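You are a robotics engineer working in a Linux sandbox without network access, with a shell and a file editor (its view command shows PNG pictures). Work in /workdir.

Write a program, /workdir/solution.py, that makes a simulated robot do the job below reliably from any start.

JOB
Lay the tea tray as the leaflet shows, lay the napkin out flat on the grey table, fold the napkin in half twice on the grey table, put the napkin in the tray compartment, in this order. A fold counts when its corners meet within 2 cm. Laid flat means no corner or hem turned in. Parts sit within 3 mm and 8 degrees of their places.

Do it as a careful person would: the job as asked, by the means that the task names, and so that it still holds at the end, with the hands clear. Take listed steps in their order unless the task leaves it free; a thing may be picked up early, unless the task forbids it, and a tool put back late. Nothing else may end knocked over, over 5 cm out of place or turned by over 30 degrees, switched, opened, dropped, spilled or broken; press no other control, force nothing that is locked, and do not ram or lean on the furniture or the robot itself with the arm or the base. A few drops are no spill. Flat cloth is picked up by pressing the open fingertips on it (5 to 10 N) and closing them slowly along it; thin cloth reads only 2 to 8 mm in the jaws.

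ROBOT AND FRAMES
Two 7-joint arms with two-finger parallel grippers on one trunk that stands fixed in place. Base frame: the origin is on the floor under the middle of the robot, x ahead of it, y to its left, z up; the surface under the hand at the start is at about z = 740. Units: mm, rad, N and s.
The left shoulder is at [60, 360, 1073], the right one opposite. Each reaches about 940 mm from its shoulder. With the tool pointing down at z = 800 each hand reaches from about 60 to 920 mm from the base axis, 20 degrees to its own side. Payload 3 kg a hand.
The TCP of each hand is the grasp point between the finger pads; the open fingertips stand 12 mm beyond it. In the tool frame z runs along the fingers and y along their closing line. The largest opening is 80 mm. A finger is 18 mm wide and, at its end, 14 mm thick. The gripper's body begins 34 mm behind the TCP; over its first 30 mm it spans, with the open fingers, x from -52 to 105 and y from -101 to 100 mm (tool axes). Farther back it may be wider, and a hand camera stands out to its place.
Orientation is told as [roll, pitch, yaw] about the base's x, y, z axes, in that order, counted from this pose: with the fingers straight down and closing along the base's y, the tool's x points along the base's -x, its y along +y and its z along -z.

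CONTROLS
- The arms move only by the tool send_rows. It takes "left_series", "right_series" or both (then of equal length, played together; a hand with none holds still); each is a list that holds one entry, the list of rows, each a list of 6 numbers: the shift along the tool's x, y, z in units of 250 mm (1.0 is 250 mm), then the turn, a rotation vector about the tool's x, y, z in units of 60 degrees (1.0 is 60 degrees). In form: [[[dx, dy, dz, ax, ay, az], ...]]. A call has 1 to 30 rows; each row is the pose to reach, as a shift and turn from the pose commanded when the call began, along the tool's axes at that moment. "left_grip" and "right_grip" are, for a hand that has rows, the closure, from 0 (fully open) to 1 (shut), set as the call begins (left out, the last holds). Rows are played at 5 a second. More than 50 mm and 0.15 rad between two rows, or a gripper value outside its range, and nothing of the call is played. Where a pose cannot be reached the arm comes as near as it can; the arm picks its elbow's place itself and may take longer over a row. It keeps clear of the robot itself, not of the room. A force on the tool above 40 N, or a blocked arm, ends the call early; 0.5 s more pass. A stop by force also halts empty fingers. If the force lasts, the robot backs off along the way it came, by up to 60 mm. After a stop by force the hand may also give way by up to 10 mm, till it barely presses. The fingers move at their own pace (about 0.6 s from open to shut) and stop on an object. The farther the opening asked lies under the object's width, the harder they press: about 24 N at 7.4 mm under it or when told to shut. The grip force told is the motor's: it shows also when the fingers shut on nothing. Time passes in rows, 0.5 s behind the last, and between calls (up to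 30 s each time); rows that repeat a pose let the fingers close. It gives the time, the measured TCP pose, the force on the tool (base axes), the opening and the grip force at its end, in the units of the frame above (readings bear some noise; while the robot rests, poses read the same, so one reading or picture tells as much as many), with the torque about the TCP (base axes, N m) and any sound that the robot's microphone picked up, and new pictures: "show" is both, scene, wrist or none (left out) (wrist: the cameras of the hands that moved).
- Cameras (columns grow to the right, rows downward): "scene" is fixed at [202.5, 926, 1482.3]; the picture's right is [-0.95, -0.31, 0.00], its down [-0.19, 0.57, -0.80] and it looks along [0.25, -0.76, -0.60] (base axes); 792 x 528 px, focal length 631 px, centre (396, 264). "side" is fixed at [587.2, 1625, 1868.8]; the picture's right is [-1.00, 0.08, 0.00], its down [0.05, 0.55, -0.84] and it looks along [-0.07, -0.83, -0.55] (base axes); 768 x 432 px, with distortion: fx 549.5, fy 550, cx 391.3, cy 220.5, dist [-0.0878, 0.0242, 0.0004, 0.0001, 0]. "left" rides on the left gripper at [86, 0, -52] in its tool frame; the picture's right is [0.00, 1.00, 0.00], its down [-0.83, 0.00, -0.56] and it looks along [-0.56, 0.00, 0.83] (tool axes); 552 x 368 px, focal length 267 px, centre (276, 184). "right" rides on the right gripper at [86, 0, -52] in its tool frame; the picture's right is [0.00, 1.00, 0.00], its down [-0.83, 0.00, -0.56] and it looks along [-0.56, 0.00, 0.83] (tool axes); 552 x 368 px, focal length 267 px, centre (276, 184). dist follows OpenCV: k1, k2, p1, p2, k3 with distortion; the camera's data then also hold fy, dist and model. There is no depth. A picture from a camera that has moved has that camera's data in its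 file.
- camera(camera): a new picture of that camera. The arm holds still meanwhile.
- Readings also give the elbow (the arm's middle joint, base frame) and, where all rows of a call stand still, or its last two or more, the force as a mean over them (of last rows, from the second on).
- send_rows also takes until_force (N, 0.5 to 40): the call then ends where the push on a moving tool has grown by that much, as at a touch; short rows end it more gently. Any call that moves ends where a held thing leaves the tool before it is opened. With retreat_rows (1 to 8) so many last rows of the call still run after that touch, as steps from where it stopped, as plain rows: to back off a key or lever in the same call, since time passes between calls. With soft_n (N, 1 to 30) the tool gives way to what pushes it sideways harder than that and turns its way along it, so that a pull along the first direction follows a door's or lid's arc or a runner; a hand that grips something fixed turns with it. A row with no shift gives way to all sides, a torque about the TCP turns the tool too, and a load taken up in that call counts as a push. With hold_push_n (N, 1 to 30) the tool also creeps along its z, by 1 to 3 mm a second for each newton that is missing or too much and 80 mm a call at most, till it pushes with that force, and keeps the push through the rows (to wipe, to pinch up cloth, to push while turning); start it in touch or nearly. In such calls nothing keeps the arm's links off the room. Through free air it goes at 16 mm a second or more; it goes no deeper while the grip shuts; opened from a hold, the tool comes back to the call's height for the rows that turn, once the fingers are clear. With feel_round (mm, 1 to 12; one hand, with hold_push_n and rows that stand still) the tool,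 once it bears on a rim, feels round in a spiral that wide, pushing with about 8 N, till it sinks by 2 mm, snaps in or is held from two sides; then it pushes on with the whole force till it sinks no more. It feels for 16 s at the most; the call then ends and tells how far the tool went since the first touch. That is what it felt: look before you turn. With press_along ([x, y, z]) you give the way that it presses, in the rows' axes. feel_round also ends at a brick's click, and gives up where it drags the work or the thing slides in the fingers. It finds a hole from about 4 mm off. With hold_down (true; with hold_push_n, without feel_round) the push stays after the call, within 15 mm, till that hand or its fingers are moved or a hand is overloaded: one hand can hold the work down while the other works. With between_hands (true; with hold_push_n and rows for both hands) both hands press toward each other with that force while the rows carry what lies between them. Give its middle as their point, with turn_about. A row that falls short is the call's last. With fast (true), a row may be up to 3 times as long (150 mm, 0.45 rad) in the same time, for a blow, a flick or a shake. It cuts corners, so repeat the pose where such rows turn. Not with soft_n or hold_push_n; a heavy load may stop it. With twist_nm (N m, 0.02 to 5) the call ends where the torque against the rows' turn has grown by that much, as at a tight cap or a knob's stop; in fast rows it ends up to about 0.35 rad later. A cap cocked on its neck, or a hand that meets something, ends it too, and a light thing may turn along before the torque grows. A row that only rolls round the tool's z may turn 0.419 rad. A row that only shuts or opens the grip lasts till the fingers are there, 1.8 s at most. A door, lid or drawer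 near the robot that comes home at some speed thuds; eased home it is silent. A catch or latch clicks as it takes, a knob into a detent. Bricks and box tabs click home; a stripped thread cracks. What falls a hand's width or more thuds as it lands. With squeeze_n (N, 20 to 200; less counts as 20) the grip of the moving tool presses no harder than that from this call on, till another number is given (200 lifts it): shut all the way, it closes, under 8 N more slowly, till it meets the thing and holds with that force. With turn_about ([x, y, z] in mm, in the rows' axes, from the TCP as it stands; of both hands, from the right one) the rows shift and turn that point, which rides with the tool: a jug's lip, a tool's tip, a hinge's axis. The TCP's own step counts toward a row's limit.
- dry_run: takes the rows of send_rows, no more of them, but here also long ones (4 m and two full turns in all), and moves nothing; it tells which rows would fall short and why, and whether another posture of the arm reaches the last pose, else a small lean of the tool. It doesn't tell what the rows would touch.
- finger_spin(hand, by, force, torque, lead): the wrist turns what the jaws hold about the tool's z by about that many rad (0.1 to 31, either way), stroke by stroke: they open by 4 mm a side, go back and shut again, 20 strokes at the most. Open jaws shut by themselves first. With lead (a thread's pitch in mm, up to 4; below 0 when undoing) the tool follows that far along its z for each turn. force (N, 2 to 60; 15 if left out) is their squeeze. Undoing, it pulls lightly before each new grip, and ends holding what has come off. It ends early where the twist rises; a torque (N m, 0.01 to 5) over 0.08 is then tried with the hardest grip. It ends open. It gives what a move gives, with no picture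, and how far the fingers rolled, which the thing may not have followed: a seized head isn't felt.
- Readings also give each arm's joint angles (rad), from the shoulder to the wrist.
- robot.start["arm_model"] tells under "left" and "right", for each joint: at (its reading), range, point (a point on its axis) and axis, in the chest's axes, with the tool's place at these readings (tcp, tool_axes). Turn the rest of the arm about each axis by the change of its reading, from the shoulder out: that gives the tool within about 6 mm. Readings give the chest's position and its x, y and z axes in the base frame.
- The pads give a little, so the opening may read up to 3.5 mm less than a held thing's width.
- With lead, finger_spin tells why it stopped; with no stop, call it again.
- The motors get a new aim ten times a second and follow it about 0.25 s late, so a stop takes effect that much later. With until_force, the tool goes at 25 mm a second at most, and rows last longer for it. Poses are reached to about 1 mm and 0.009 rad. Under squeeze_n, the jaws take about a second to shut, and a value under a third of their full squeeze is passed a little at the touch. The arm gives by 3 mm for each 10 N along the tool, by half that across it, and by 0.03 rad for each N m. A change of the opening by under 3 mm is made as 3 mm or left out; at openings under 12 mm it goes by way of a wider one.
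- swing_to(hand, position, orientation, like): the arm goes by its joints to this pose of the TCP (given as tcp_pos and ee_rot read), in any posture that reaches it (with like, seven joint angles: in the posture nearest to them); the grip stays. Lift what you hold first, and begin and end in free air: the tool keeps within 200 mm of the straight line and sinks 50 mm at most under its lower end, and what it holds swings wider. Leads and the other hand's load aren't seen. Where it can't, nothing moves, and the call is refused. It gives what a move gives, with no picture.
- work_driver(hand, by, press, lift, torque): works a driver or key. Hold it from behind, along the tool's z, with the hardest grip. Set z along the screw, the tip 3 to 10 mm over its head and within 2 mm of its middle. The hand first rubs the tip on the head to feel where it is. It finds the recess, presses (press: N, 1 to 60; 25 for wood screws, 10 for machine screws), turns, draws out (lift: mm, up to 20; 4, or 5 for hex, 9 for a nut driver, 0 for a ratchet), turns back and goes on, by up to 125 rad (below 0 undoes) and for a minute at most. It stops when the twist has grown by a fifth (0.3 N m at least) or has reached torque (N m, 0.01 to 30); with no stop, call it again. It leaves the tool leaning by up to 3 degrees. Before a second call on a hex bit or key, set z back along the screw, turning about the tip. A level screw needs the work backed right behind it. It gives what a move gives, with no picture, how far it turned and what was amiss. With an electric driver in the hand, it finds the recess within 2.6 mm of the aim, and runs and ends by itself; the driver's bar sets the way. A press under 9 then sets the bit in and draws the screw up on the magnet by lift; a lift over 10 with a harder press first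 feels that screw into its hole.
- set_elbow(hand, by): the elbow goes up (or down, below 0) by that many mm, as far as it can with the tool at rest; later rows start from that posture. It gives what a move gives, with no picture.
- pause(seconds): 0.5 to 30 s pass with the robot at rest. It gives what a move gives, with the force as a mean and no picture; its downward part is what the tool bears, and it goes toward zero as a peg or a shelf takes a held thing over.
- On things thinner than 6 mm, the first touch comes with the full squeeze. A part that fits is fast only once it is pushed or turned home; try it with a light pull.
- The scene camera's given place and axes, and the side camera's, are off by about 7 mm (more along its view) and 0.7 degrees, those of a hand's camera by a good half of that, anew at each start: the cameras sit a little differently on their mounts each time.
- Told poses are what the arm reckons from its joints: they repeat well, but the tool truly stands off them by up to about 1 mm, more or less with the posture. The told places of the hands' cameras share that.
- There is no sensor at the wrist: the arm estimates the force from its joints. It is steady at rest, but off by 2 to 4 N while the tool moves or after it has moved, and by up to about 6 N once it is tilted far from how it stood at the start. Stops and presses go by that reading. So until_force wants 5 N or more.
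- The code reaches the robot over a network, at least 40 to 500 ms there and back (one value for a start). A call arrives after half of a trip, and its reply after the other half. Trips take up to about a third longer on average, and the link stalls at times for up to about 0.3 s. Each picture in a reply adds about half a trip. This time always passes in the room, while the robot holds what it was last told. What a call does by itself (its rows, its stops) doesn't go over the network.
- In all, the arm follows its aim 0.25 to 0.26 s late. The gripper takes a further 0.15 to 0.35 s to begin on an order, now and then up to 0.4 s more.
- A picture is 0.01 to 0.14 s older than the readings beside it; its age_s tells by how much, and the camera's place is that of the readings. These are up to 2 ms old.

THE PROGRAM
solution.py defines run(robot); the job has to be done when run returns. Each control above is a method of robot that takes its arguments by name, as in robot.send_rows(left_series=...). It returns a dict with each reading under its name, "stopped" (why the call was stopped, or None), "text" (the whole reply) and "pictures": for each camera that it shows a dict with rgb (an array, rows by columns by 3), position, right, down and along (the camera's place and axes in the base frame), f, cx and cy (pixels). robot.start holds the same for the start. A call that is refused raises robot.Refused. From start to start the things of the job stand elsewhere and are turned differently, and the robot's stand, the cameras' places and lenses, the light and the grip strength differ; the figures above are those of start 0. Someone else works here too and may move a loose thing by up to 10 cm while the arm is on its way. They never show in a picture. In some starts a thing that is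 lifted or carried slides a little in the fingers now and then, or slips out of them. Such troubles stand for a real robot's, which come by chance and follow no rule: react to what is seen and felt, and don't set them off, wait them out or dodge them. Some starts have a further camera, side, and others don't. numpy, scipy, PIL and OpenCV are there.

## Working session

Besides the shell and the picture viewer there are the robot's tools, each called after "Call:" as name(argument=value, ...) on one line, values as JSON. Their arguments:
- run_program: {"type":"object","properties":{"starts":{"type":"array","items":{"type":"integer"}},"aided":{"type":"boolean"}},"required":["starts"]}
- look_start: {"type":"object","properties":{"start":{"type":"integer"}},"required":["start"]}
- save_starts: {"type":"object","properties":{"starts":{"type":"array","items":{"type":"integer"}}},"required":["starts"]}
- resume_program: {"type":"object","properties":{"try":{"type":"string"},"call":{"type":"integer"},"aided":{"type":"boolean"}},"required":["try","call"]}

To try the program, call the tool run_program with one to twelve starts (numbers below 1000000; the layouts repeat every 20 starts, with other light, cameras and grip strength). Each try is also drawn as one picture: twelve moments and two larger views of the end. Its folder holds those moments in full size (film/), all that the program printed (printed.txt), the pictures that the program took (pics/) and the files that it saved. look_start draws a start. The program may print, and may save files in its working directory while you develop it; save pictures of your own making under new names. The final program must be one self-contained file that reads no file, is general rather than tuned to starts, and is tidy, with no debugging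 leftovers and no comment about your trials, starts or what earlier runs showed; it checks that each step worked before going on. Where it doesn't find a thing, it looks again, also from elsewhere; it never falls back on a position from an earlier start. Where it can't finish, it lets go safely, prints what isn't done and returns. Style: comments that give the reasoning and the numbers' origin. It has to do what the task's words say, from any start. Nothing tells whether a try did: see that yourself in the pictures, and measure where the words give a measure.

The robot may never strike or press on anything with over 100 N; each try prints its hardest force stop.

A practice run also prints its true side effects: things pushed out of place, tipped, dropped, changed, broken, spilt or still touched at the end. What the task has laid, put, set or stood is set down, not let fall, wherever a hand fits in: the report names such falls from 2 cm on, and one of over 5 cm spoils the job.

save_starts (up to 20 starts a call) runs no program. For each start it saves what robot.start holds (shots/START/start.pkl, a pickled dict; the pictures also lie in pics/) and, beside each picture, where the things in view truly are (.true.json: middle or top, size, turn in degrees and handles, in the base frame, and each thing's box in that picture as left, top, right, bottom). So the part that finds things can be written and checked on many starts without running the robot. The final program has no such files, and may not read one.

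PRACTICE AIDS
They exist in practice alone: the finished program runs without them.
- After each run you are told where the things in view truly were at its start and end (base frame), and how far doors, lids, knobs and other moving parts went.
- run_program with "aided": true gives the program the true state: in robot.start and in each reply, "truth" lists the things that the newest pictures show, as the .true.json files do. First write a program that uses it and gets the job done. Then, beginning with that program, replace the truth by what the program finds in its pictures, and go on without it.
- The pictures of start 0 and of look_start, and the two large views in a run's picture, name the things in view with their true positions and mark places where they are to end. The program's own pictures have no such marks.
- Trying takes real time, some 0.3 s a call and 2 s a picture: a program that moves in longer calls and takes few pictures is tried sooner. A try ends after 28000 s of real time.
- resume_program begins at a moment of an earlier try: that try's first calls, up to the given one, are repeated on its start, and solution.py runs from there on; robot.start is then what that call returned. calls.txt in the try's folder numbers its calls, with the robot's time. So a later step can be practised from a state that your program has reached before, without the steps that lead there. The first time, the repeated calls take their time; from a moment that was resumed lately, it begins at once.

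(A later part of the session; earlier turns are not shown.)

View /workdir/v/a.jpg

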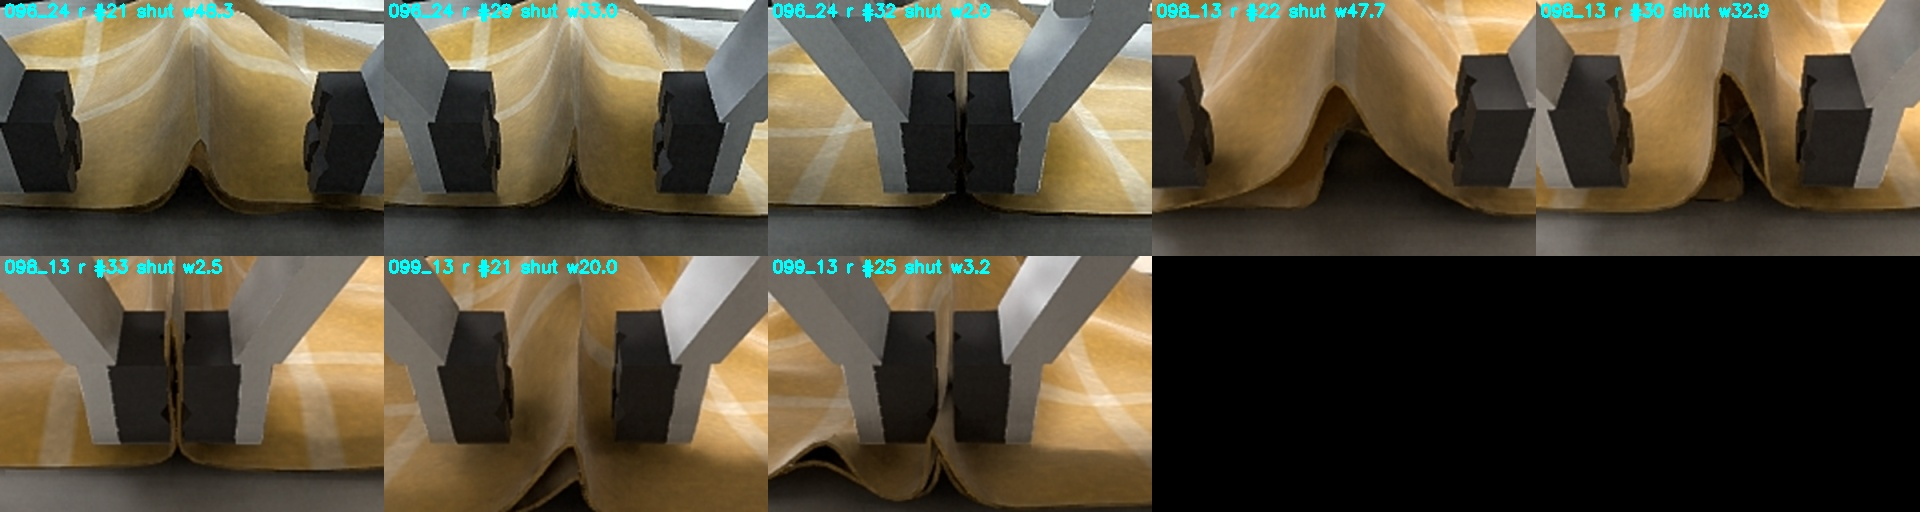

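```bash
cd /workdir; ls; wc -l src/*.py; cat build.sh; cat x.sh; cat src/job.py
```

```text
__pycache__
bad.sh
build.sh
cam.py
crop.py
ds.py
ed.py
hang.py
lay.py
lg.sh
lib.py
mock.py
mont.py
multi.py
pics
rel.sh
rp.py
rr.sh
runs
shots
show.py
shown.py
solution.py
src
start0
tipz.py
tops.py
truth.json
truth.py
v
vcat.py
x.sh
zoom.py
   433 src/cloth.py
   114 src/cloth_eye.py
   213 src/core.py
    83 src/dev.py
    21 src/job.py
   281 src/parts.py
   280 src/room.py
   327 src/see.py
   240 src/things.py
    23 src/x0.py
    84 src/x1.py
    27 src/xl.py
  2126 total
#!/bin/bash
# build.sh [jobfile] : dev build with harness
cd /workdir; F=""; for m in core see things room parts cloth_eye cloth; do [ -f src/$m.py ] && F="$F src/$m.py"; done
cat $F ${1:-src/job.py} src/dev.py > solution.py && python3 -m py_compile solution.py && wc -l solution.py
#!/bin/bash
# usage: x.sh < experiment ; builds solution.py from all modules + helpers + experiment + harness
cd /workdir; cat src/xl.py - > /tmp/exp.py; ./build.sh /tmp/exp.py
echo 0 > /workdir/v/variant; chmod 666 /workdir/v/variant


def run(robot):
    room = Room(robot)
    tea_set, cloth = TeaSet(room), Cloth(room)
    try:
        room.survey()
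        room.overview()
        cloth.clear_tray()
        tea_set.lay()
        dbg("STAGE laid", SPY.n)
        cloth.make_room()
        cloth.put_away(cloth.fold_twice())
        cloth.return_board()
        room.overview()
        for part in (LID, CUP):
            tea_set.check(part)
        cloth.go({}, 80)
    except Failed as failure:
        dbg("GIVEUP", failure)
        print("Not done:", failure)
```

```bash
cd /workdir; sed -n 1,420p src/cloth.py
```

```text
# ---------------------------------------------------------------- handling the napkin

# What a hand is to do on the table: touch `spot` with one of `yaws`, then go through `offsets`, turned by `twists`.
Task = namedtuple("Task", "spot yaws offsets twists")
PINCH_OPENING, DOUBLE_OPENING = 44.0, 70.0
SWEEP = 53
ANY_YAW = np.radians(np.arange(0, 360, 30))
SKEW = 8.0  # the most that the diagonals may differ: folded, the corners miss each other by half of that
# Hanging cloth is laid down through these points (ahead, height). They keep the hand 135 mm, half the
# napkin less what is in the fingers, from where the hem lands, so that the cloth is always drawn and never pushed.
LANDING = [(-140, 165), (-80, 105), (40, 55), (70, 15)]
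# Held by a corner it lands the same way, but the last steps go backward, so that the corner's tip trails outward too.
STOWING = [(-150, 150), (-85, 105), (-15, 55), (28, 42), (12, 22), (0, 8)]
PUSH, FIRM = 8.0, 15.0  # the task gives 5 to 10 N; to draw a fold evenly, each of the two fingertips needs that much
PRESS_FROM = 345.0  # nearer to its shoulder than this an arm is so stiff that a pressing hand bounces


def touching(spot, yaw, lean):
    """The tool's pose at which the fingertips just touch cloth on the table at `spot`."""
    R = attitude(yaw, lean)
    return drawn_back(Pose(at(spot, TABLE + 1.6 + 9 * abs(R[2, 0])), R), TIP)


def fingertips(pose):
    return drawn_back(pose, -TIP).p[:2]


def stroke(spot, shift, yaws=ANY_YAW, twist=0.0, height=0.0):
    return Task(spot, yaws, at(np.linspace(0 * shift, shift, 4), height), np.linspace(0, twist, 4))


def facing(way):
    """The two yaws at which the fingers close across `way`."""
    return bearing(way) + vec(0, np.pi)


class Cloth:
    def __init__(self, room):
        self.room = room
        self.place = self.board_home = None
        self.leads = {}  # for each fold, the way it faces

    def choose_place(self, with_board=True):
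        """Chooses a clear square for the napkin, not too near either shoulder nor too far, and gives the room round it."""
        room, middles = self.room, self.room.chart.points[::2, ::2].reshape(-1, 2)
        hems = middles[:, None] + np.vstack([np.linspace(*ends, 22) for _, _, ends in sides(vec(1, 1) * NAPKIN / 2)])[:, :2]
        things = [(room.tray, TRAY_HALF), (room.leaflet, LEAFLET_HALF)] + with_board * [(room.board, BOARD_HALF)]
        margin = np.min([outside(*thing, hems) for thing in things] + [-outside(room.table, TABLE_HALF, hems)], (0, 2))
        reach = norm(hems[:, :, None] - vec(*SHOULDER.values())[:, :2])
        best = np.argmax(np.minimum(margin, 25) + 0.1 * np.minimum(margin, 50) - 0.02 * reach.max((1, 2))
                         + 0.2 * np.minimum(reach.min((1, 2)), PRESS_FROM) - np.maximum(reach.max((1, 2)), 1000))
        self.place = middles[best]
        dbg("PLACE", self.place, margin[best])
        return margin[best]

    def look(self):
        """The napkin from four places: what stands up hides something else from each."""
        room, views = self.room, []
        for x in (self.place[0] - 180, min(self.place[0] + 50, 560)):
            ahead = self.place[0] + 40 - x  # aimed beyond the middle, which puts the fingers beyond the far hem
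            poses = {hand: eye_pose(at(self.place + vec(40, 175 * SIDE[hand]), TABLE), np.hypot(ahead, 370), tilt=np.arctan2(ahead, 370))
                     for hand in HANDS}
            room.move({hand: [pose, pose] for hand, pose in poses.items()}) if views else self.go(poses, 80)
            views += [room.look(hand) for hand in HANDS]
        sheet = Sheet(views, self.place)
        dbg(seen(sheet))
        return sheet

    def go(self, goals, opening):
        """Both hands through free air, in the order that keeps the arms farthest apart; one may have to step aside first."""
        room = self.room
        goals = {hand: goals.get(hand, LOOKOUT[hand]) for hand in HANDS}

        def crowding(legs):
            poses, total = {hand: room.pose(hand) for hand in HANDS}, 0
            for hand, goal in legs:
                for poses[hand] in between(hand, poses[hand], goal, (0.2, 0.4, 0.6, 0.8)):
                    total += 10 + max(100 - arm_gap(poses, 80), 0) ** 2
                poses[hand] = goal
            return total

        plans = [[*aside, (hand, goals[hand]), (other, goals[other])]
                 for hand, other in OTHER.items() for aside in ([], [(other, LOOKOUT[other])])]
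        for hand, goal in min(plans, key=crowding):
            room.go(hand, goal, opening=opening)

    def postures(self, hand, task, opening, lean):
        """The ways in which a hand can do a task, each with its merit: upright and at ease is best."""
        obstacles = self.room.obstacles("napkin")
        if any(norm(task.spot + offset[:2] - SHOULDER[hand][:2]) < PRESS_FROM for offset in task.offsets if offset[2] == 0):
            return
        pitches = vec(0, 0.13, -0.13, 0.28, -0.28, 0.5)  # farther back, the camera meets the table
        for yaw, pitch in itertools.product(task.yaws, pitches[abs(pitches) <= lean]):
            path = [shifted(touching(task.spot, angle, pitch * heading(angle)), offset)
                    for offset, angle in zip(task.offsets, yaw + task.twists)]
            ease = min(comfort(hand, pose) for pose in path + [shifted(path[k], 137 * UP) for k in (0, -1)])
            if ease > 0 and (room := min(clearance(pose, opening, obstacles) for pose in path)) > 6:
                yield min(ease, 0.7) + min(room, 20) / 20 - 4 * pitch ** 2 - 0.05 * yaw_and_lean(hand, path[1])[2], path

    def stance(self, tasks, opening, lean=0.5):
        """For one or two tasks, the hands that do them and their paths; None if the arms cannot."""
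        plans = []
        for hands in itertools.permutations(HANDS, len(tasks)):
            options = [list(self.postures(hand, task, opening, lean)) for hand, task in zip(hands, tasks)]
            if len(tasks) == 1:
                plans += [(merit, {hands[0]: path}) for merit, path in sorted(options[0], key=first)[-8:]
                          if all(arm_gap({**LOOKOUT, hands[0]: pose}, opening) > 28 for pose in path)]
            elif all(options):
                # Camera and wrist turn away from the other hand, by more and more till the arms are clear.
                aways = [at(unit(way * unit(tasks[0].spot - tasks[1].spot) + vec(0, 0.7 * SIDE[hand])), 0) for hand, way in zip(hands, (1, -1))]
                for urges in itertools.product((0.2, 1.2, 2.6, 12), repeat=2):
                    chosen = [max(own, key=lambda option: option[0] + away @ option[1][1].R @ vec(0.2, 0, -urge))
                              for own, away, urge in zip(options, aways, urges)]
                    paths = {hand: path for hand, (_, path) in zip(hands, chosen)}
                    gap = min(arm_gap(dict(zip(hands, poses)), opening) for poses in zip(*paths.values()))
                    crossed = max(right.p[1] - left.p[1] for left, right in zip(paths[LEFT], paths[RIGHT]))
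                    if gap > 28 and crossed < 170:  # farther crossed, the forearms meet
                        plans.append((sum(map(first, chosen)) + min(gap, 60) / 100, paths))
        return best_of(plans) if plans else None

    def approach(self, paths, opening):
        """To 4 mm above the start of the paths; the fingers get a second to set themselves."""
        self.go({hand: shifted(path[0], 85 * UP) for hand, path in paths.items()}, None)
        if not self.room.move({hand: [shifted(path[0], z * UP) for z in (85, 85, 85, 25, 4)] for hand, path in paths.items()}, opening=opening):
            raise Failed("the hands do not get down to the napkin")

    def press(self, paths, opening, push):
        room = self.room
        self.approach(paths, opening)
        room.move({hand: shifted(path[0], -2 * UP) for hand, path in paths.items()}, step=2)
        if max(room.force(hand)[2] for hand in paths) > 25:  # 2 mm into the table make 6 N
            raise Failed("something is in the way of the hand")
        for _ in range(3):
            room.rest(paths, 3, hold_push_n=push)
            if all(room.force(hand)[2] > push - 2.5 for hand in paths):
                break

    def pinch(self, paths, opening, push=PUSH):
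        self.press(paths, opening, push)
        self.room.rest(paths, 2, opening=0, hold_push_n=push)

    def rise(self):
        """Slowly off the cloth, so that the arm does not spring aside as it is relieved."""
        room = self.room
        if low := {hand: room.pose(hand) for hand in HANDS if room.pose(hand).p[2] < TABLE + 80}:
            room.move({hand: [shifted(pose, z * UP) for z in (1, 2, 3, 4, 6, 15, 45, 90)] for hand, pose in low.items()})

    def attempt(self, action, *arguments):
        """An action whose outcome the next look will tell."""
        try:
            action(*arguments)
        except Failed as failure:
            dbg("FAILED", failure)
            pass
        self.rise()

    # ------------------------------------------------------------ making room

    def clear_tray(self):
        """Draws the heap aside if part of it lies on the tray, in the way of the tea set."""
        tray = self.room.tray
        self.choose_place(with_board=False)
        for _ in range(4):
            sheet = self.look()
            gaps = outside(tray, TRAY_HALF, sheet.outline)
            dbg("CLEAR", gaps.min())
            spots = sheet.chart.points[(sheet.depth > 12) & (outside(tray, TRAY_HALF, sheet.chart.points) > 40)]
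            if gaps.min() > 0 or not len(spots):
                return
            spot = spots[norm(spots - sheet.outline[gaps.argmin()]).argmin()]
            if paths := self.stance([stroke(spot, (45 - gaps.min()) * unit(self.place - tray.p[:2]))], 0):
                self.attempt(self.drag, paths, 0)

    def make_room(self):
        """Pushes the emptied board aside if the napkin, with a finger's width round it, has no room otherwise."""
        if self.choose_place() < 20:
            self.choose_place(with_board=False)
            board = self.board_home = self.room.board
            way = board.R[:, 1] * np.sign(board.R[:2, 1] @ (board.p[:2] - self.place))
            square = self.place + grid(vec(1, 1) * NAPKIN / 2, 10)[:, :2]
            self.push_board(board.p + way * next(
                (by for by in range(10, 140, 5) if outside(shifted(board, by * way), BOARD_HALF, square).min() > 30), 140))

    def push_board(self, goal):
        """By the middle of a long side, with the fingers far apart so that it does not turn."""
        room, board = self.room, self.room.board
        way = board.R[:2, 1] * np.sign(board.R[:, 1] @ (goal - board.p))
        start, end = (point[:2] - (BOARD_HALF[1] + 9 + gap) * way for point, gap in ((board.p, 10), (goal, 0)))
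        if paths := self.stance([stroke(start, end - start, facing(way), height=1)], 80):
            [(hand, path)] = paths.items()
            self.approach(paths, 80)
            room.move({hand: [path[0], path[-1]]}, step=5, until_force=15)
            expected = shifted(board, at(way * ((fingertips(room.pose(hand)) - start) @ way - 10), 0))
            room.shift([hand], at(-5 * way, 0))
            self.rise()
            room.board = fit(room.look_round(hand, expected.p, 270), expected, board_edges, LEVEL, (9, 6, 3))
            dbg("BOARD", goal, expected.p, off("board", room.board))

    def return_board(self):
        for _ in range(3):
            if not self.board_home or norm(self.room.board.p - self.board_home.p) < 15:
                return
            self.push_board(self.board_home.p)
        if norm(self.room.board.p - self.board_home.p) > 45:  # the task allows 50
            raise Failed("the board is not back in its place")

    # ------------------------------------------------------------ laying it flat

    def slide(self, goals, step):
        """Slides the cloth under the fingertips, which grip it far better than the table does."""
        room = self.room
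        room.move({hand: Pose(at(goal.p, room.pose(hand).p[2]), goal.R) for hand, goal in goals.items()}, step, hold_push_n=6)

    def drag(self, paths, opening):
        self.press(paths, opening, 6)
        self.slide({hand: path[-1] for hand, path in paths.items()}, 12)

    def scrape(self, paths, opening):
        """Over the table's edge, where a flap drops from under the cloth, and back, which opens it."""
        [path] = paths.values()
        self.drag(paths, opening)
        self.room.rest(paths, 4, hold_push_n=6)
        self.slide({hand: shifted(path[-1], vec(40, 0, 0)) for hand in paths}, 6)
        # Pushed any farther the cloth would crumple, so it is towed the rest of the way by its far part.
        way = (path[0].p - path[-1].p)[:2] - vec(40, 0)
        if tow := self.stance([stroke(fingertips(path[-1]) + vec(40 + 190, 0), way, facing(way))], opening):
            self.rise()
            self.drag(tow, opening)

    def skim(self, paths, opening):
        """Strokes outward just above the cloth, which catches only what stands up from it."""
        self.approach(paths, opening)
        self.room.move({hand: [path[0], path[0], path[-1]] for hand, path in paths.items()}, step=6)

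    def tweak(self, paths, opening):
        """Pinches up a ridge across a fold, which makes a small flap spring out, and spreads the ridge again."""
        self.pinch(paths, opening)
        self.room.move({hand: [shifted(path[0], z * UP) for z in (25, 25, 4, 1, -1)] for hand, path in paths.items()}, step=10)
        self.room.rest(paths, 3, opening=opening)

    def pulls(self, sheet):
        """Ways to pull one or two corners toward their places: see spread()."""
        tips, inward, sure = map(np.array, zip(*sheet.handles))
        wanted = self.place + DIAGONALS * NAPKIN / 2 - tips
        # A corner is pulled outward, to within 50 degrees: dragged more sideways, it goes under the rest.
        outward = bearing(tips - sheet.middle)
        ways = heading(outward + np.clip(wrap(bearing(wanted) - outward), -0.9, 0.9))
        buried = sure * np.maximum(165 - norm(tips - sheet.middle), 0)  # close to the heap, it would be covered next
        steps = ways * np.clip(np.sum(wanted * ways, 1), buried, 100)[:, None]
        for which in [*itertools.combinations(range(4), 1), *itertools.combinations(range(4), 2)]:
            which = list(which)
            for share in (1, 0.5):
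                shifts, gain = np.zeros((4, 2)), 0
                shifts[which] = share * steps[which]
                if len(which) == 2:
                    (a, b), (new_a, new_b) = tips[which], (tips + shifts)[which]
                    now, then, along = norm(b - a), norm(new_b - new_a), unit(new_b - new_a)
                    # Less cloth lies between corners that are only folds, and a taut diagonal draws up a ridge.
                    doubt = np.sum(1 - sure[which])
                    full = NAPKIN * 2 ** 0.5 - 10 - 35 * doubt if which[1] - which[0] == 2 else NAPKIN + 6 - 20 * doubt
                    span = min(max(then, now + 30), now + 150, max(full, now))
                    slack = abs(span - then) / 2
                    slide = np.clip((wanted - shifts)[which].mean(0) @ along, -slack, slack)
                    shifts[which] += along * (slide + vec(-0.5, 0.5) * (span - then))[:, None]
                    gain = span - now
                gain += 0.3 * np.sum(norm(wanted) - norm(wanted - shifts)) + 5 * share * buried[which].sum()
                new = tips + shifts
                twists = wrap(bearing(unit(np.roll(new, 1, 0) - new) + unit(np.roll(new, -1, 0) - new)) - bearing(inward))
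                twists = np.clip(twists, -norm(shifts) / 70, norm(shifts) / 70)
                yield gain, self.drag, tuple(which), [stroke(sheet.foothold(tips[k]), shifts[k], twist=twists[k]) for k in which], 0

    def remedies(self, sheet, flaws):
        """Ways to mend the worst flaw of each corner and side: see spread().

        Pictures hardly tell a pleat from a flap on top or one beneath, so the remedies for all three take turns.
        """
        table = self.room.table
        if abs(sheet.skew) > SKEW:
            ends = sheet.tips[int(sheet.skew > 0)::2]
            for inset in (20, 60, 100):
                yield min(abs(sheet.skew), 20) - inset / 100, self.drag, "square", [
                    stroke(sheet.foothold(end - inset * way), way * min(abs(sheet.skew) / 4 + 3, 14))
                    for end, way in zip(ends, unit(ends - ends[::-1]))], 0
        for part in range(8):
            own = [flaw for flaw in flaws if round(bearing(flaw.spot - sheet.middle) / (np.pi / 4)) % 8 == part]
            if not own:
                continue
            most = max(flaw.width for flaw in own)
            # Where a pleat is deepest it may cover the hem, and the finger would pin it; then its shallower end has to do.
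            for share, depth in ((1, 12), (0.65, 3), (0.35, 3)) if most > 5 else ():
                _, width, spot, outward = min(own, key=lambda flaw: abs(flaw.width - share * most))
                ends = spot, spot - (NAPKIN - width) * outward
                yield 10 * share + most / 2, self.drag, ("pleat", abs(outward).argmax(), share), [
                    stroke(sheet.foothold(end, depth), way * outward * np.clip(width / 2 + 5, 5, 25)) for end, way in zip(ends, (1, -1))], 0
            hem, _, spot, outward = max(own, key=first)
            if hem <= 7:
                continue
            yield 15 + hem / 2, self.skim, part, [stroke(sheet.foothold(spot - 40 * outward), 70 * outward, facing(outward), height=3)], 0
            way = unit(spot - sheet.middle)
            yield 8 + hem / 2, self.tweak, part, [stroke(sheet.foothold(spot, 28), 0 * way, facing(way))], PINCH_OPENING
            if way[0] < -0.55:
                grip = vec(spot[0] + 65, 0.3 * spot[1] + 0.7 * sheet.middle[1])
                to_edge = local(table, at(grip, TABLE))[0] + TABLE_HALF[0]
                yield 25 + hem / 2, self.scrape, part, [stroke(grip, vec(15 - to_edge, 0), facing(vec(1, 0)))], 80

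    def spread(self):
        """Does the most promising thing, looks again, and so on till the napkin lies flat in its place.

        A choice is: its gain (about the mm of cloth it may win), its action, what it is aimed at, its tasks and the opening.
        """
        tried, best = Counter(), 0
        for _ in range(30):
            sheet = self.look()
            flaws = list(sheet.flaws())
            dbg("FLAWS", [(int(f.hem), int(f.width), *f.spot.astype(int).tolist()) for f in sorted(flaws, key=lambda f: -max(f[:2]))[:12:4]], len(flaws))
            astray = norm(self.place + DIAGONALS * NAPKIN / 2 - sheet.tips).max()
            dbg("STATE skew", sheet.skew, "astray", astray)
            if not flaws and sheet.spread > 0.98 and astray < 30 and abs(sheet.skew) < SKEW + 3 * tried[self.drag, "square"]:
                return sheet
            choices = list(self.pulls(sheet)) + (list(self.remedies(sheet, flaws)) if sheet.spread > 0.8 else [])
            # What has been tried yields to the other choices for a while, and for longer if it has not helped.
            tried = Counter({key: count * (0.6 if key[0] == self.drag and sheet.spread > best + 0.01 else 0.9) for key, count in tried.items()})
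            best = max(best - 0.005, sheet.spread)
            for gain, action, aim, tasks, opening in sorted(choices, key=lambda choice: -choice[0] * 0.35 ** tried[choice[1:3]]):
                if paths := self.stance(tasks, opening):
                    break
                dbg("  nostance", action.__name__, aim, gain)
            else:
                break
            dbg("DO", action.__name__, aim, gain, list(paths), [(t.spot.round().tolist(), t.offsets[-1, :2].round().tolist()) for t in tasks])
            tried[action, aim] += 1.4
            self.attempt(action, paths, opening)
        raise Failed("the napkin does not lie flat")

    # ------------------------------------------------------------ folding

    def carry(self, paths, opening):
        """Takes the pinched cloth along the paths; if a hand has missed it, puts it back as it was."""
        room = self.room
        room.move({hand: path[1] for hand, path in paths.items()}, step=15)
        if min(room.width(hand) for hand in paths) < 0.8:
            self.smooth({hand: path[0] for hand, path in paths.items()}, opening)
            raise Failed("the fingers have missed the napkin")
        room.move({hand: path[2] for hand, path in paths.items()}, step=20)
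        dbg(pic(room, list(paths)[0], 'hang'))
        if not room.move({hand: path[3:] for hand, path in paths.items()}, step=20):
            room.move({hand: path[-1] for hand, path in paths.items()}, step=20, until_force=10)

    def smooth(self, poses, opening):
        """Undoes a pinch: the fingers press the cloth down and spread it as they open."""
        self.room.move({hand: [shifted(pose, z * UP) for z in (8, 6, 4, 2, 0)] for hand, pose in poses.items()}, step=15)
        self.room.rest(poses, 4, hold_push_n=FIRM)
        self.room.rest(poses, 6, opening=opening, hold_push_n=FIRM)

    def fold(self, sheet, number):
        """Lifts the cloth by the ends of the fold, so that its halves hang together, and lays it down trailing.

        The hands work close together only side by side, so after the first fold the cloth is turned as it hangs.
        The second needs the widest opening, or the lower ply stays behind.
        """
        longest = norm(sheet.tips - np.roll(sheet.tips, -1, 0)).argmax()
        sides, spare, opening, twists = ([2], 0, PINCH_OPENING, (-1.1, -0.9)) if number == 1 else ([longest, longest + 2], 0, DOUBLE_OPENING, [0])
        # Beside the tea set or under its shoulder a hand has to move in from the hem to stand upright.
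        for lean, twist, a, b, side in itertools.product((0.13, 0.28, 0.5), twists, (0, 35, 70), (0, 35, 70), sides):
            line = sheet.mirror_line(side, spare)
            lead, line = across(line[1] - line[0]), line[sheet.chart.read(sheet.depth, line) > 11]
            middle, turns = line.mean(0), twist * np.clip(np.arange(-2, 7) / 3, 0, 1)
            landing = [at(self.place - vec(20, 0) - middle + (ahead * 1.35 if number == 2 else ahead) * heading(bearing(lead) + twist), height) for ahead, height in LANDING]
            offsets = vec(0 * UP, 20 * UP, *np.linspace(landing[0] * UP, landing[0], 4), *landing[1:])
            tasks = [Task(spot, facing(across(lead)), offsets + [(turn(angle * UP) - np.eye(3)) @ at(spot - middle, 0) for angle in turns], turns)
                     for spot in line[[a, -1 - b]]]
            if paths := self.stance(tasks, opening, lean):
                break
        else:
            raise Failed("the hands cannot get at the fold")
        dbg("FOLD", number, "lean", [round(norm(yaw_and_lean(h, p[0])[1]), 2) for h, p in paths.items()], "twist", twist, a, b, "len", len(line), "lead", np.degrees(bearing(lead)))
        self.pinch(paths, opening, FIRM)
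        dbg(shut(self.room, paths, line[0], lead))
        self.carry(paths, opening)
        self.leads[number] = heading(bearing(lead) + twist)
        dbg(setattr(SPY, 'lead', self.leads[number]))
        dbg(pic(self.room, LEFT, 'down'))
        self.room.rest(paths, 2, opening=30)
        dbg(pic(self.room, LEFT, 'open'))
        # The rear fingers lay the standing crease over and press it flat, which evens the halves.
        sweep = [at(share * (36 if number == 1 else SWEEP) * self.leads[number], height - LANDING[-1][1]) for share, height in ((0.6, 11), (0.85, 4), (1, -1), (1, -1))]
        self.room.move({hand: [shifted(path[-1], step) for step in sweep] for hand, path in paths.items()}, step=5)
        dbg(pic(self.room, LEFT, 'iron'))

    def stow(self, sheet):
        """Carries the folded napkin by its open corner, where one finger keeps the four plies from shifting."""
        room = self.room
        tip = sheet.tips[np.argmin(sheet.tips @ sum(self.leads.values()))]
        line = sheet.mirror_line(0, 0)
        lead = max(heading(bearing(line[1] - line[0]) + bearing(DIAGONALS)), key=lambda way: way @ (tip - sheet.middle))
        bite = 70 if VARIANT else 64
        spot = tip - bite * lead
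        goal = apply(room.tray, COMPARTMENT) - at(spot, TABLE)
        for twist in sorted(wrap(bearing(room.tray.R[:, 0]) + bearing(DIAGONALS) - bearing(lead)), key=abs):
            landing = [goal + at((ahead + NAPKIN / 8 ** 0.5 - bite) * heading(bearing(lead) + twist), height) for ahead, height in STOWING]
            offsets = vec(0 * UP, 20 * UP, 250 * UP, at(landing[0], 250), *landing)
            if paths := self.stance([Task(spot, facing(across(lead)), offsets, twist * (np.arange(len(offsets)) > 2))], 80):
                break
        else:
            raise Failed("the hand cannot get from the napkin to the compartment")
        dbg("STOW", twist, "bite", (SPY.last[:, :2] - spot) @ lead, (SPY.last[:, :2] - spot) @ across(lead)) if SPY.truth else 0
        self.pinch(paths, 80, FIRM)
        dbg(shut(self.room, paths, spot, lead))
        self.carry({hand: path[:-2] for hand, path in paths.items()}, 80)
        dbg(setattr(SPY, 'lead', heading(bearing(lead) + twist)))
        room.move({hand: path[-2:] for hand, path in paths.items()}, step=8)
        self.smooth({hand: shifted(path[-1], -8 * UP) for hand, path in paths.items()}, 80)

    def fold_twice(self):
        sheet = self.spread()
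        for number in (1, 2):
            for _ in range(3):
                self.attempt(self.fold, sheet, number)
```

```bash
cd /workdir; sed -n 420,440p src/cloth.py; cat src/core.py src/dev.py src/xl.py
```

```text
                self.attempt(self.fold, sheet, number)
                sheet = self.look()
                if sheet.spread < 1.3 * 0.5 ** number:
                    break
        return sheet

    def put_away(self, sheet):
        room = self.room
        room.overview()
        self.attempt(self.stow, sheet)
        self.go({}, 80)
        middle = apply(room.tray, COMPARTMENT)
        sheet = Sheet(room.look_round(RIGHT, middle, 250), middle[:2], middle[2])
        dbg(seen(sheet, 2))
import itertools
from collections import Counter, namedtuple

import cv2
import numpy as np
from scipy import ndimage
from scipy.optimize import least_squares
from scipy.spatial import cKDTree
from scipy.spatial.transform import Rotation

# ---------------------------------------------------------------- geometry

LEFT, RIGHT = HANDS = ("left", "right")
OTHER = {LEFT: RIGHT, RIGHT: LEFT}
SIDE = {LEFT: 1.0, RIGHT: -1.0}
UP = np.array([0.0, 0.0, 1.0])
FINGERS_DOWN = np.diag([-1.0, 1.0, -1.0])  # tool axes at roll = pitch = yaw = 0
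TABLE = 740.0  # height of the table top, as told
Pose = namedtuple("Pose", "p R")


class Failed(Exception):
    """A step that cannot be completed; the text says why."""


def vec(*values):
    return np.array(values, float)


def norm(v):
    return np.linalg.norm(v, axis=-1)


def unit(v):
    return v / np.maximum(norm(v), 1e-9)[..., None]


def wrap(angle):
    return (angle + np.pi) % (2 * np.pi) - np.pi


def heading(angle):
    return np.stack([np.cos(angle), np.sin(angle)], -1)


def bearing(v):
    return np.arctan2(v[..., 1], v[..., 0])


def across(v):
    """The level vector v turned a quarter turn to its left."""
    return np.stack([-v[..., 1], v[..., 0]], -1)


def at(xy, z):
    xy = np.asarray(xy, float)[..., :2]
    return np.concatenate([xy, np.broadcast_to(z, xy.shape[:-1])[..., None]], -1)


def turn(rotation_vector):
    return Rotation.from_rotvec(rotation_vector).as_matrix()


def tipped(lean):
    """Rotation that tips the vertical toward `lean`, by the length of `lean` in rad."""
    return turn([-lean[1], lean[0], 0.0])


def lean_of(axis):
    return heading(bearing(axis)) * np.arccos(np.clip(axis[2], -1, 1))


def attitude(yaw, lean=(0.0, 0.0)):
    """Tool axes: fingers down, turned by `yaw`, then the wrist tipped toward `lean`."""
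    return tipped(lean) @ turn(yaw * UP) @ FINGERS_DOWN


def shifted(pose, by):
    return Pose(pose.p + by, pose.R)


def drawn_back(pose, by):
    return shifted(pose, -by * pose.R[:, 2])


# ---------------------------------------------------------------- arms

SHOULDER = {hand: vec(60, 360 * SIDE[hand], 1073) for hand in HANDS}
# From arm_model: the wrist lies 207 mm behind the TCP, and the last joint turns
# 2.86 rad either way from a middle that is 0.785 rad inward of the arm's bearing.
WRIST_BACK, YAW_SPAN, YAW_MIDDLE = 207.0, 2.86, 0.785
TIP = 12.0  # fingertips beyond the TCP


def yaw_and_lean(hand, pose):
    """Inverse of attitude(), with the yaw unwrapped into the last joint's range.

    Also gives how far that yaw is from the middle of the range.
    """
    lean = lean_of(-pose.R[:, 2])
    yaw = bearing((tipped(lean).T @ pose.R @ FINGERS_DOWN)[:, 0])
    wrist = pose.p - WRIST_BACK * pose.R[:, 2]
    middle = bearing(wrist - SHOULDER[hand]) - SIDE[hand] * YAW_MIDDLE
    return middle + wrap(yaw - middle), lean, abs(wrap(yaw - middle))


def wrist_of(hand, pose):
    """Where the forearm ends, and how steeply it runs down to there with the elbow up.

    From arm_model: the upper arm is 327 mm long, the forearm 393 mm, and it ends 88 mm off the tool's axis.
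    """
    z, out = pose.R[:, 2], drawn_back(pose, WRIST_BACK).p - SHOULDER[hand]
    radial = unit(at(out, 0))
    wrist = out - 88 * unit(radial - (radial @ z) * z)
    span = np.clip(norm(wrist), 100, 719)
    return SHOULDER[hand] + wrist, np.arccos((span ** 2 + 393 ** 2 - 327 ** 2) / (2 * 393 * span)) - np.arcsin(unit(wrist)[2])


def comfort(hand, pose):
    """How far within the arm's reach a pose is: below 0 it is out of reach, from 1 on easy.

    The elbow's range lets the wrist be 213 to 719 mm from the shoulder. The wrist
    bends back by 0.58 rad from the forearm's end, which is itself bent by 0.21 rad.
    """
    (wrist, slope), z = wrist_of(hand, pose), pose.R[:, 2]
    out = wrist - SHOULDER[hand]
    bend = np.arctan2(-z[2], unit(at(out, 0)) @ z) - slope - 0.21
    return min((norm(out) - 225) / 60, (700 - norm(out)) / 60, (bend + 0.45) / 0.3,
               (YAW_SPAN - 0.2 - yaw_and_lean(hand, pose)[2]) / 0.6, 1)


def between(hand, a, b, shares):
    """Poses part of the way from a to b, turning the way round that the last joint allows."""
    (yaw_a, lean_a, _), (yaw_b, lean_b, _) = yaw_and_lean(hand, a), yaw_and_lean(hand, b)
    return [Pose(a.p + s * (b.p - a.p), attitude(yaw_a + s * (yaw_b - yaw_a), lean_a + s * (lean_b - lean_a)))
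            for s in shares]


def rows_needed(hand, a, b, step):
    (yaw_a, lean_a, _), (yaw_b, lean_b, _) = yaw_and_lean(hand, a), yaw_and_lean(hand, b)
    angle = np.hypot(abs(yaw_b - yaw_a) + 0.4 * norm(lean_b - lean_a), norm(lean_b - lean_a))
    return int(max(norm(b.p - a.p) / step, angle / 0.14)) + 1  # a row may turn 0.15 rad


class Arms:
    """Moves the two hands through poses given in the base frame."""

    def __init__(self, robot):
        self.robot = robot
        self.reading = robot.start

    def pose(self, hand):
        R = Rotation.from_euler("xyz", self.reading[hand + "_ee_rot"]).as_matrix() @ FINGERS_DOWN
        return Pose(vec(*self.reading[hand + "_tcp_pos"]), R)

    def width(self, hand):
        return self.reading[hand + "_width"]

    def force(self, hand):
        return vec(*self.reading.get(hand + "_mean force", self.reading[hand + "_force"]))

    def series(self, paths):
        arguments = {}
        for hand, path in paths.items():
            now = self.pose(hand)
            arguments[hand + "_series"] = [[
                [*(now.R.T @ (pose.p - now.p) / 250),
                 *(Rotation.from_matrix(now.R.T @ pose.R).as_rotvec() / (np.pi / 3))] for pose in path]]
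        return arguments

    def play(self, paths, opening=None, **options):
        """One call of send_rows. True if it was neither stopped nor fell short."""
        arguments = self.series(paths)
        if opening is not None:
            arguments.update({hand + "_grip": float(np.clip(1 - opening / 80, 0, 1)) for hand in paths})
        self.reading = self.robot.send_rows(**arguments, **options)
        return self.reading["stopped"] is None and not any("out of reach" in key for key in self.reading)

    def trace(self, goals, step):
        """Rows through each hand's waypoints; the hands pass their waypoints together."""
        goals = {hand: [goal] if isinstance(goal, Pose) else list(goal) for hand, goal in goals.items()}
        paths = {hand: [self.pose(hand)] for hand in goals}
        for leg in zip(*goals.values()):
            count = max(rows_needed(hand, paths[hand][-1], goal, step) for hand, goal in zip(goals, leg))
            for hand, goal in zip(goals, leg):
                paths[hand] += between(hand, paths[hand][-1], goal, np.arange(1, count + 1) / count)
        return {hand: path[1:] for hand, path in paths.items()}

    def move(self, goals, step=47.0, opening=None, **options):
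        """Straight moves of `step` mm a row (50 allowed), in calls of 30 rows."""
        paths = self.trace(goals, step)
        for start in range(0, len(next(iter(paths.values()))), 30):
            if not self.play({hand: path[start:start + 30] for hand, path in paths.items()}, opening, **options):
                return False
        return True

    def shift(self, hands, by, **options):
        return self.move({hand: shifted(self.pose(hand), by) for hand in hands}, **options)

    def rest(self, hands, rows, **options):
        return self.play({hand: [self.pose(hand)] * rows for hand in hands}, **options)

    def swing(self, hand, goal):
        """By the joints to `goal`, in the posture nearest to the plain one with the elbow up."""
        azimuth, yaw = bearing(goal.p - SHOULDER[hand]), yaw_and_lean(hand, goal)[0]
        try:
            self.reading = self.robot.swing_to(
                hand=hand, position=goal.p.tolist(),
                like=[-SIDE[hand] * azimuth, 0.3, 0.0, 2.0, 0.0, 0.8, SIDE[hand] * (yaw - azimuth)],
                orientation=Rotation.from_matrix(goal.R @ FINGERS_DOWN).as_euler("xyz").tolist())
        except self.robot.Refused:
            return False
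        return self.reading["stopped"] is None

# ---- dev harness
import pickle as _pk, time as _tm, traceback as _tb
np.set_printoptions(suppress=True,precision=1,linewidth=220)
_out=open('out.txt','w')
def dbg(*a):
    _out.write(' '.join(('%.3g'%x if abs(x)<100 else '%.1f'%x) if isinstance(x,(float,np.floating)) else str(x) for x in a)+'\n'); _out.flush()
class Spy:
    def __init__(s,robot):
        s._r=robot; s.Refused=robot.Refused; s.log=[]; s.n=0; s.tag=''; s.truth={}
        s.start=robot.start
        if 'left_tcp_pos' not in s.start: s.start=robot.pause(seconds=0.5); s.n+=1
        s.state=s.start; s._t(s.start); s.t0=_tm.time(); s.tl=_tm.process_time()
    def _t(s,r):
        for t in r.get('truth') or []: s.truth[t['name']]=t
    def __getattr__(s,name):
        f=getattr(s._r,name)
        def g(**k):
            cpu=_tm.process_time()-s.tl
            try: r=f(**k)
            except s.Refused as e:
                s.n+=1; dbg('  #%d'%s.n,name,'REFUSED',str(e)[:300]); s.tl=_tm.process_time(); raise
            s.n+=1; s._t(r)
            if 'clock' in r: s.state={a:b for a,b in r.items() if a not in('pictures','truth','text')}
            txt=''
            if 'clock' in r:
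                for h in HANDS:
                    if h+'_series' in k or k.get('hand')==h or name=='pause':
                        txt+=' %s%s%s w%.1f F%s'%(h[0].upper(),np.round(r[h+'_tcp_pos'],1).tolist(),np.round(r[h+'_ee_rot'],2).tolist(),r[h+'_width'],r.get(h+'_mean force',r[h+'_force']))
                txt=txt.replace(', ',',')+' t%.1f'%r['clock']
            ex={a:b for a,b in k.items() if 'series' not in a and a not in('position','orientation')}
            bad={a:b for a,b in r.items() if 'reach' in a or 'short' in a or 'sound' in a or 'heard' in a or 'micro' in a}
            dbg('  #%d'%s.n,name,ex or '',txt,r['stopped'] or '',bad or '','rt%.0f'%(_tm.time()-s.t0),'cpu%.1f'%cpu if cpu>.5 else '')
            for c,p in (r.get('pictures') or {}).items():
                s.log.append(('#%d %s'%(s.n,s.tag),{'pictures':{c:p},'state':s.state,'truth':r.get('truth')}))
            s.tl=_tm.process_time()
            return r
        return g
    def nap(s):
        t=s.truth['napkin']; c=np.array(t['own_corners'])
        dbg('NAP',c.astype(int).tolist(),t['lies_open'],t['top_z'],norm(c-np.roll(c,-1,0)),{k:v for k,v in t.items() if k not in('name','centre','corners','own_corners','lies_open','top_z','box')} or ''); return c
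_run=run
def run(robot):
    global SPY
    SPY=Spy(robot)
    try: _run(SPY)
    except Exception:
        dbg(_tb.format_exc()); print(_tb.format_exc()[-80:])
    finally: _pk.dump(SPY.log,open('log.pkl','wb'))
_NAMES={'teapot':'clay teapot','infuser':'tea infuser','lid':'teapot lid','saucer':'cup saucer','cup':'tea cup','tray':'tea tray','board':'white parts board','table':'grey table','leaflet':'leaflet'}
def off(thing,pose):
    if pose is None: return 'none'
    n=thing if isinstance(thing,str) else thing.name; t=SPY.truth.get(_NAMES[n])
    c=pose.p if isinstance(thing,str) else apply(pose,thing.middle)
    y=np.degrees(bearing(pose.R[:,0])); tl=np.degrees(tilt_of(pose))
    if not t: return '@%s y%.0f t%.0f'%(c,y,tl)
    e=c-vec(*t.get('centre',t.get('top')))
    return '@%s err%s'%(c.round().astype(int),e[:2] if isinstance(thing,str) else e)+(' y%.1f/%.0f'%(y,t['yaw']) if n in('teapot','tray','leaflet') else '')+('' if isinstance(thing,str) else ' t%.1f/%.0f'%(tl,t['tilt']))

import os as _os
START=int(_os.getcwd().split('start')[-1]) if 'start' in _os.getcwd() else 0
VARIANT=START//20%2
_NS=[0]
def seen(s,k=4):
    for i in range(1,k+1): SPY.log[-i]=(SPY.log[-i][0].strip()+' top%d.'%_NS[0],SPY.log[-i][1])
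    dbg('SEE',_NS[0],'call',SPY.n,'spread',s.spread,[(k.tip.round().astype(int).tolist(),round(float(k.sure),2)) for k in s.handles]); _NS[0]+=1
    if 'napkin' in SPY.truth:
        c=SPY.last=SPY.nap()
        if 'lead' in SPY.__dict__: dbg(rel())
    return ''
def rel():
    c=np.array(SPY.truth['napkin']['own_corners']); lead=SPY.lead; d=c[:,:2]-c[:,:2].mean(0); D=norm(c[:,None]-c)
    if D.max()>250: return 'REL1 %s %s'%tuple((vec(-lead,across(lead))@(c[a]-c[b])[:2]).round().astype(int).tolist() for a,b in(((1,0),(2,3)) if D[0,1]<D[0,3] else ((3,0),(2,1))))
    return 'REL back %s side %s max %.0f top %.0f open %s'%((-d@lead).round().astype(int).tolist(),(d@across(lead)).round().astype(int).tolist(),D.max(),SPY.truth['napkin']['top_z'],SPY.truth['napkin']['lies_open'])
def pic(room,h,tag):
    if not SPY.truth: return ''
    SPY.tag=tag; room.robot.camera(camera=h); SPY.tag=''
    return 'PIC %s w %s %s'%(tag,room.width(h),rel())
def shut(room,paths,spot,lead):
    SPY.lead=lead; [pic(room,h,'shut') for h in paths]
    d=(np.array(SPY.truth['napkin']['own_corners'])-SPY.last)[:,:2] if SPY.truth else np.zeros((4,2))
    dbg('SHUT0',((SPY.last[:,:2]-fingertips(min((room.pose(h) for h in paths),key=lambda p:norm(p.p-SPY.last.mean(0)))))@lead).round().astype(int).tolist()) if SPY.truth else 0
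    return 'SHUT %s off %s w %s draw %s lat %s'%([h[0] for h in paths],[round(float((fingertips(room.pose(h))-spot)@lead),1) for h in paths],[room.width(h) for h in paths],(d@lead).round().astype(int).tolist(),(d@across(lead)).round().astype(int).tolist())

import os,re,glob,json
START=int(os.getcwd().split('start')[-1]) if 'start' in os.getcwd() else 0
def setup(robot,parts=True):
    room=Room(robot)
    for f in sorted(glob.glob('/workdir/runs/*_start%d/out.txt'%START)):
        for l in open(f):
            if l.startswith('MOUNT'): room.mount[l.split()[1]]=vec(*re.search(r'\[(.*?)\]',l).group(1).split())/[1,1,1,57,57,57]
    if len(room.mount)<2: room.mount={}; room.survey()
    else:
        for h in HANDS: dbg('MOUNT',h,room.mount[h]*[1,1,1,57,57,57])
    T=json.load(open('/workdir/truth.json'))[str(START%20)]
    P=lambda n,dy=0:Pose(at(T[n].get('centre',T[n].get('top')),740),turn(np.radians(T[n]['yaw']+dy)*UP))
    room.table=P('grey table',-90); room.tray=P('tea tray'); room.leaflet=P('leaflet',90)
    if 'white parts board' in T: room.board=P('white parts board',90)
    if parts:
        for p in SEATS:
            if parts==2: room.parts[p]=room.seat(p)
            elif _NAMES[p.name] in T: room.parts[p]=shifted(P(_NAMES[p.name]),8*UP)
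    room.napkin=vec(T['napkin']['centre']); c=Cloth(room)
    c.choose_place()
    return room,c
def home(room):
    for h in HANDS: room.swing(h,LOOKOUT[h])
def variant():
    if 'm_start' in os.getcwd(): return 0
    k=int(open('/workdir/v/variant').read()); open('/workdir/v/variant','w').write(str(k+1)); dbg('VARIANT',k); return k
```

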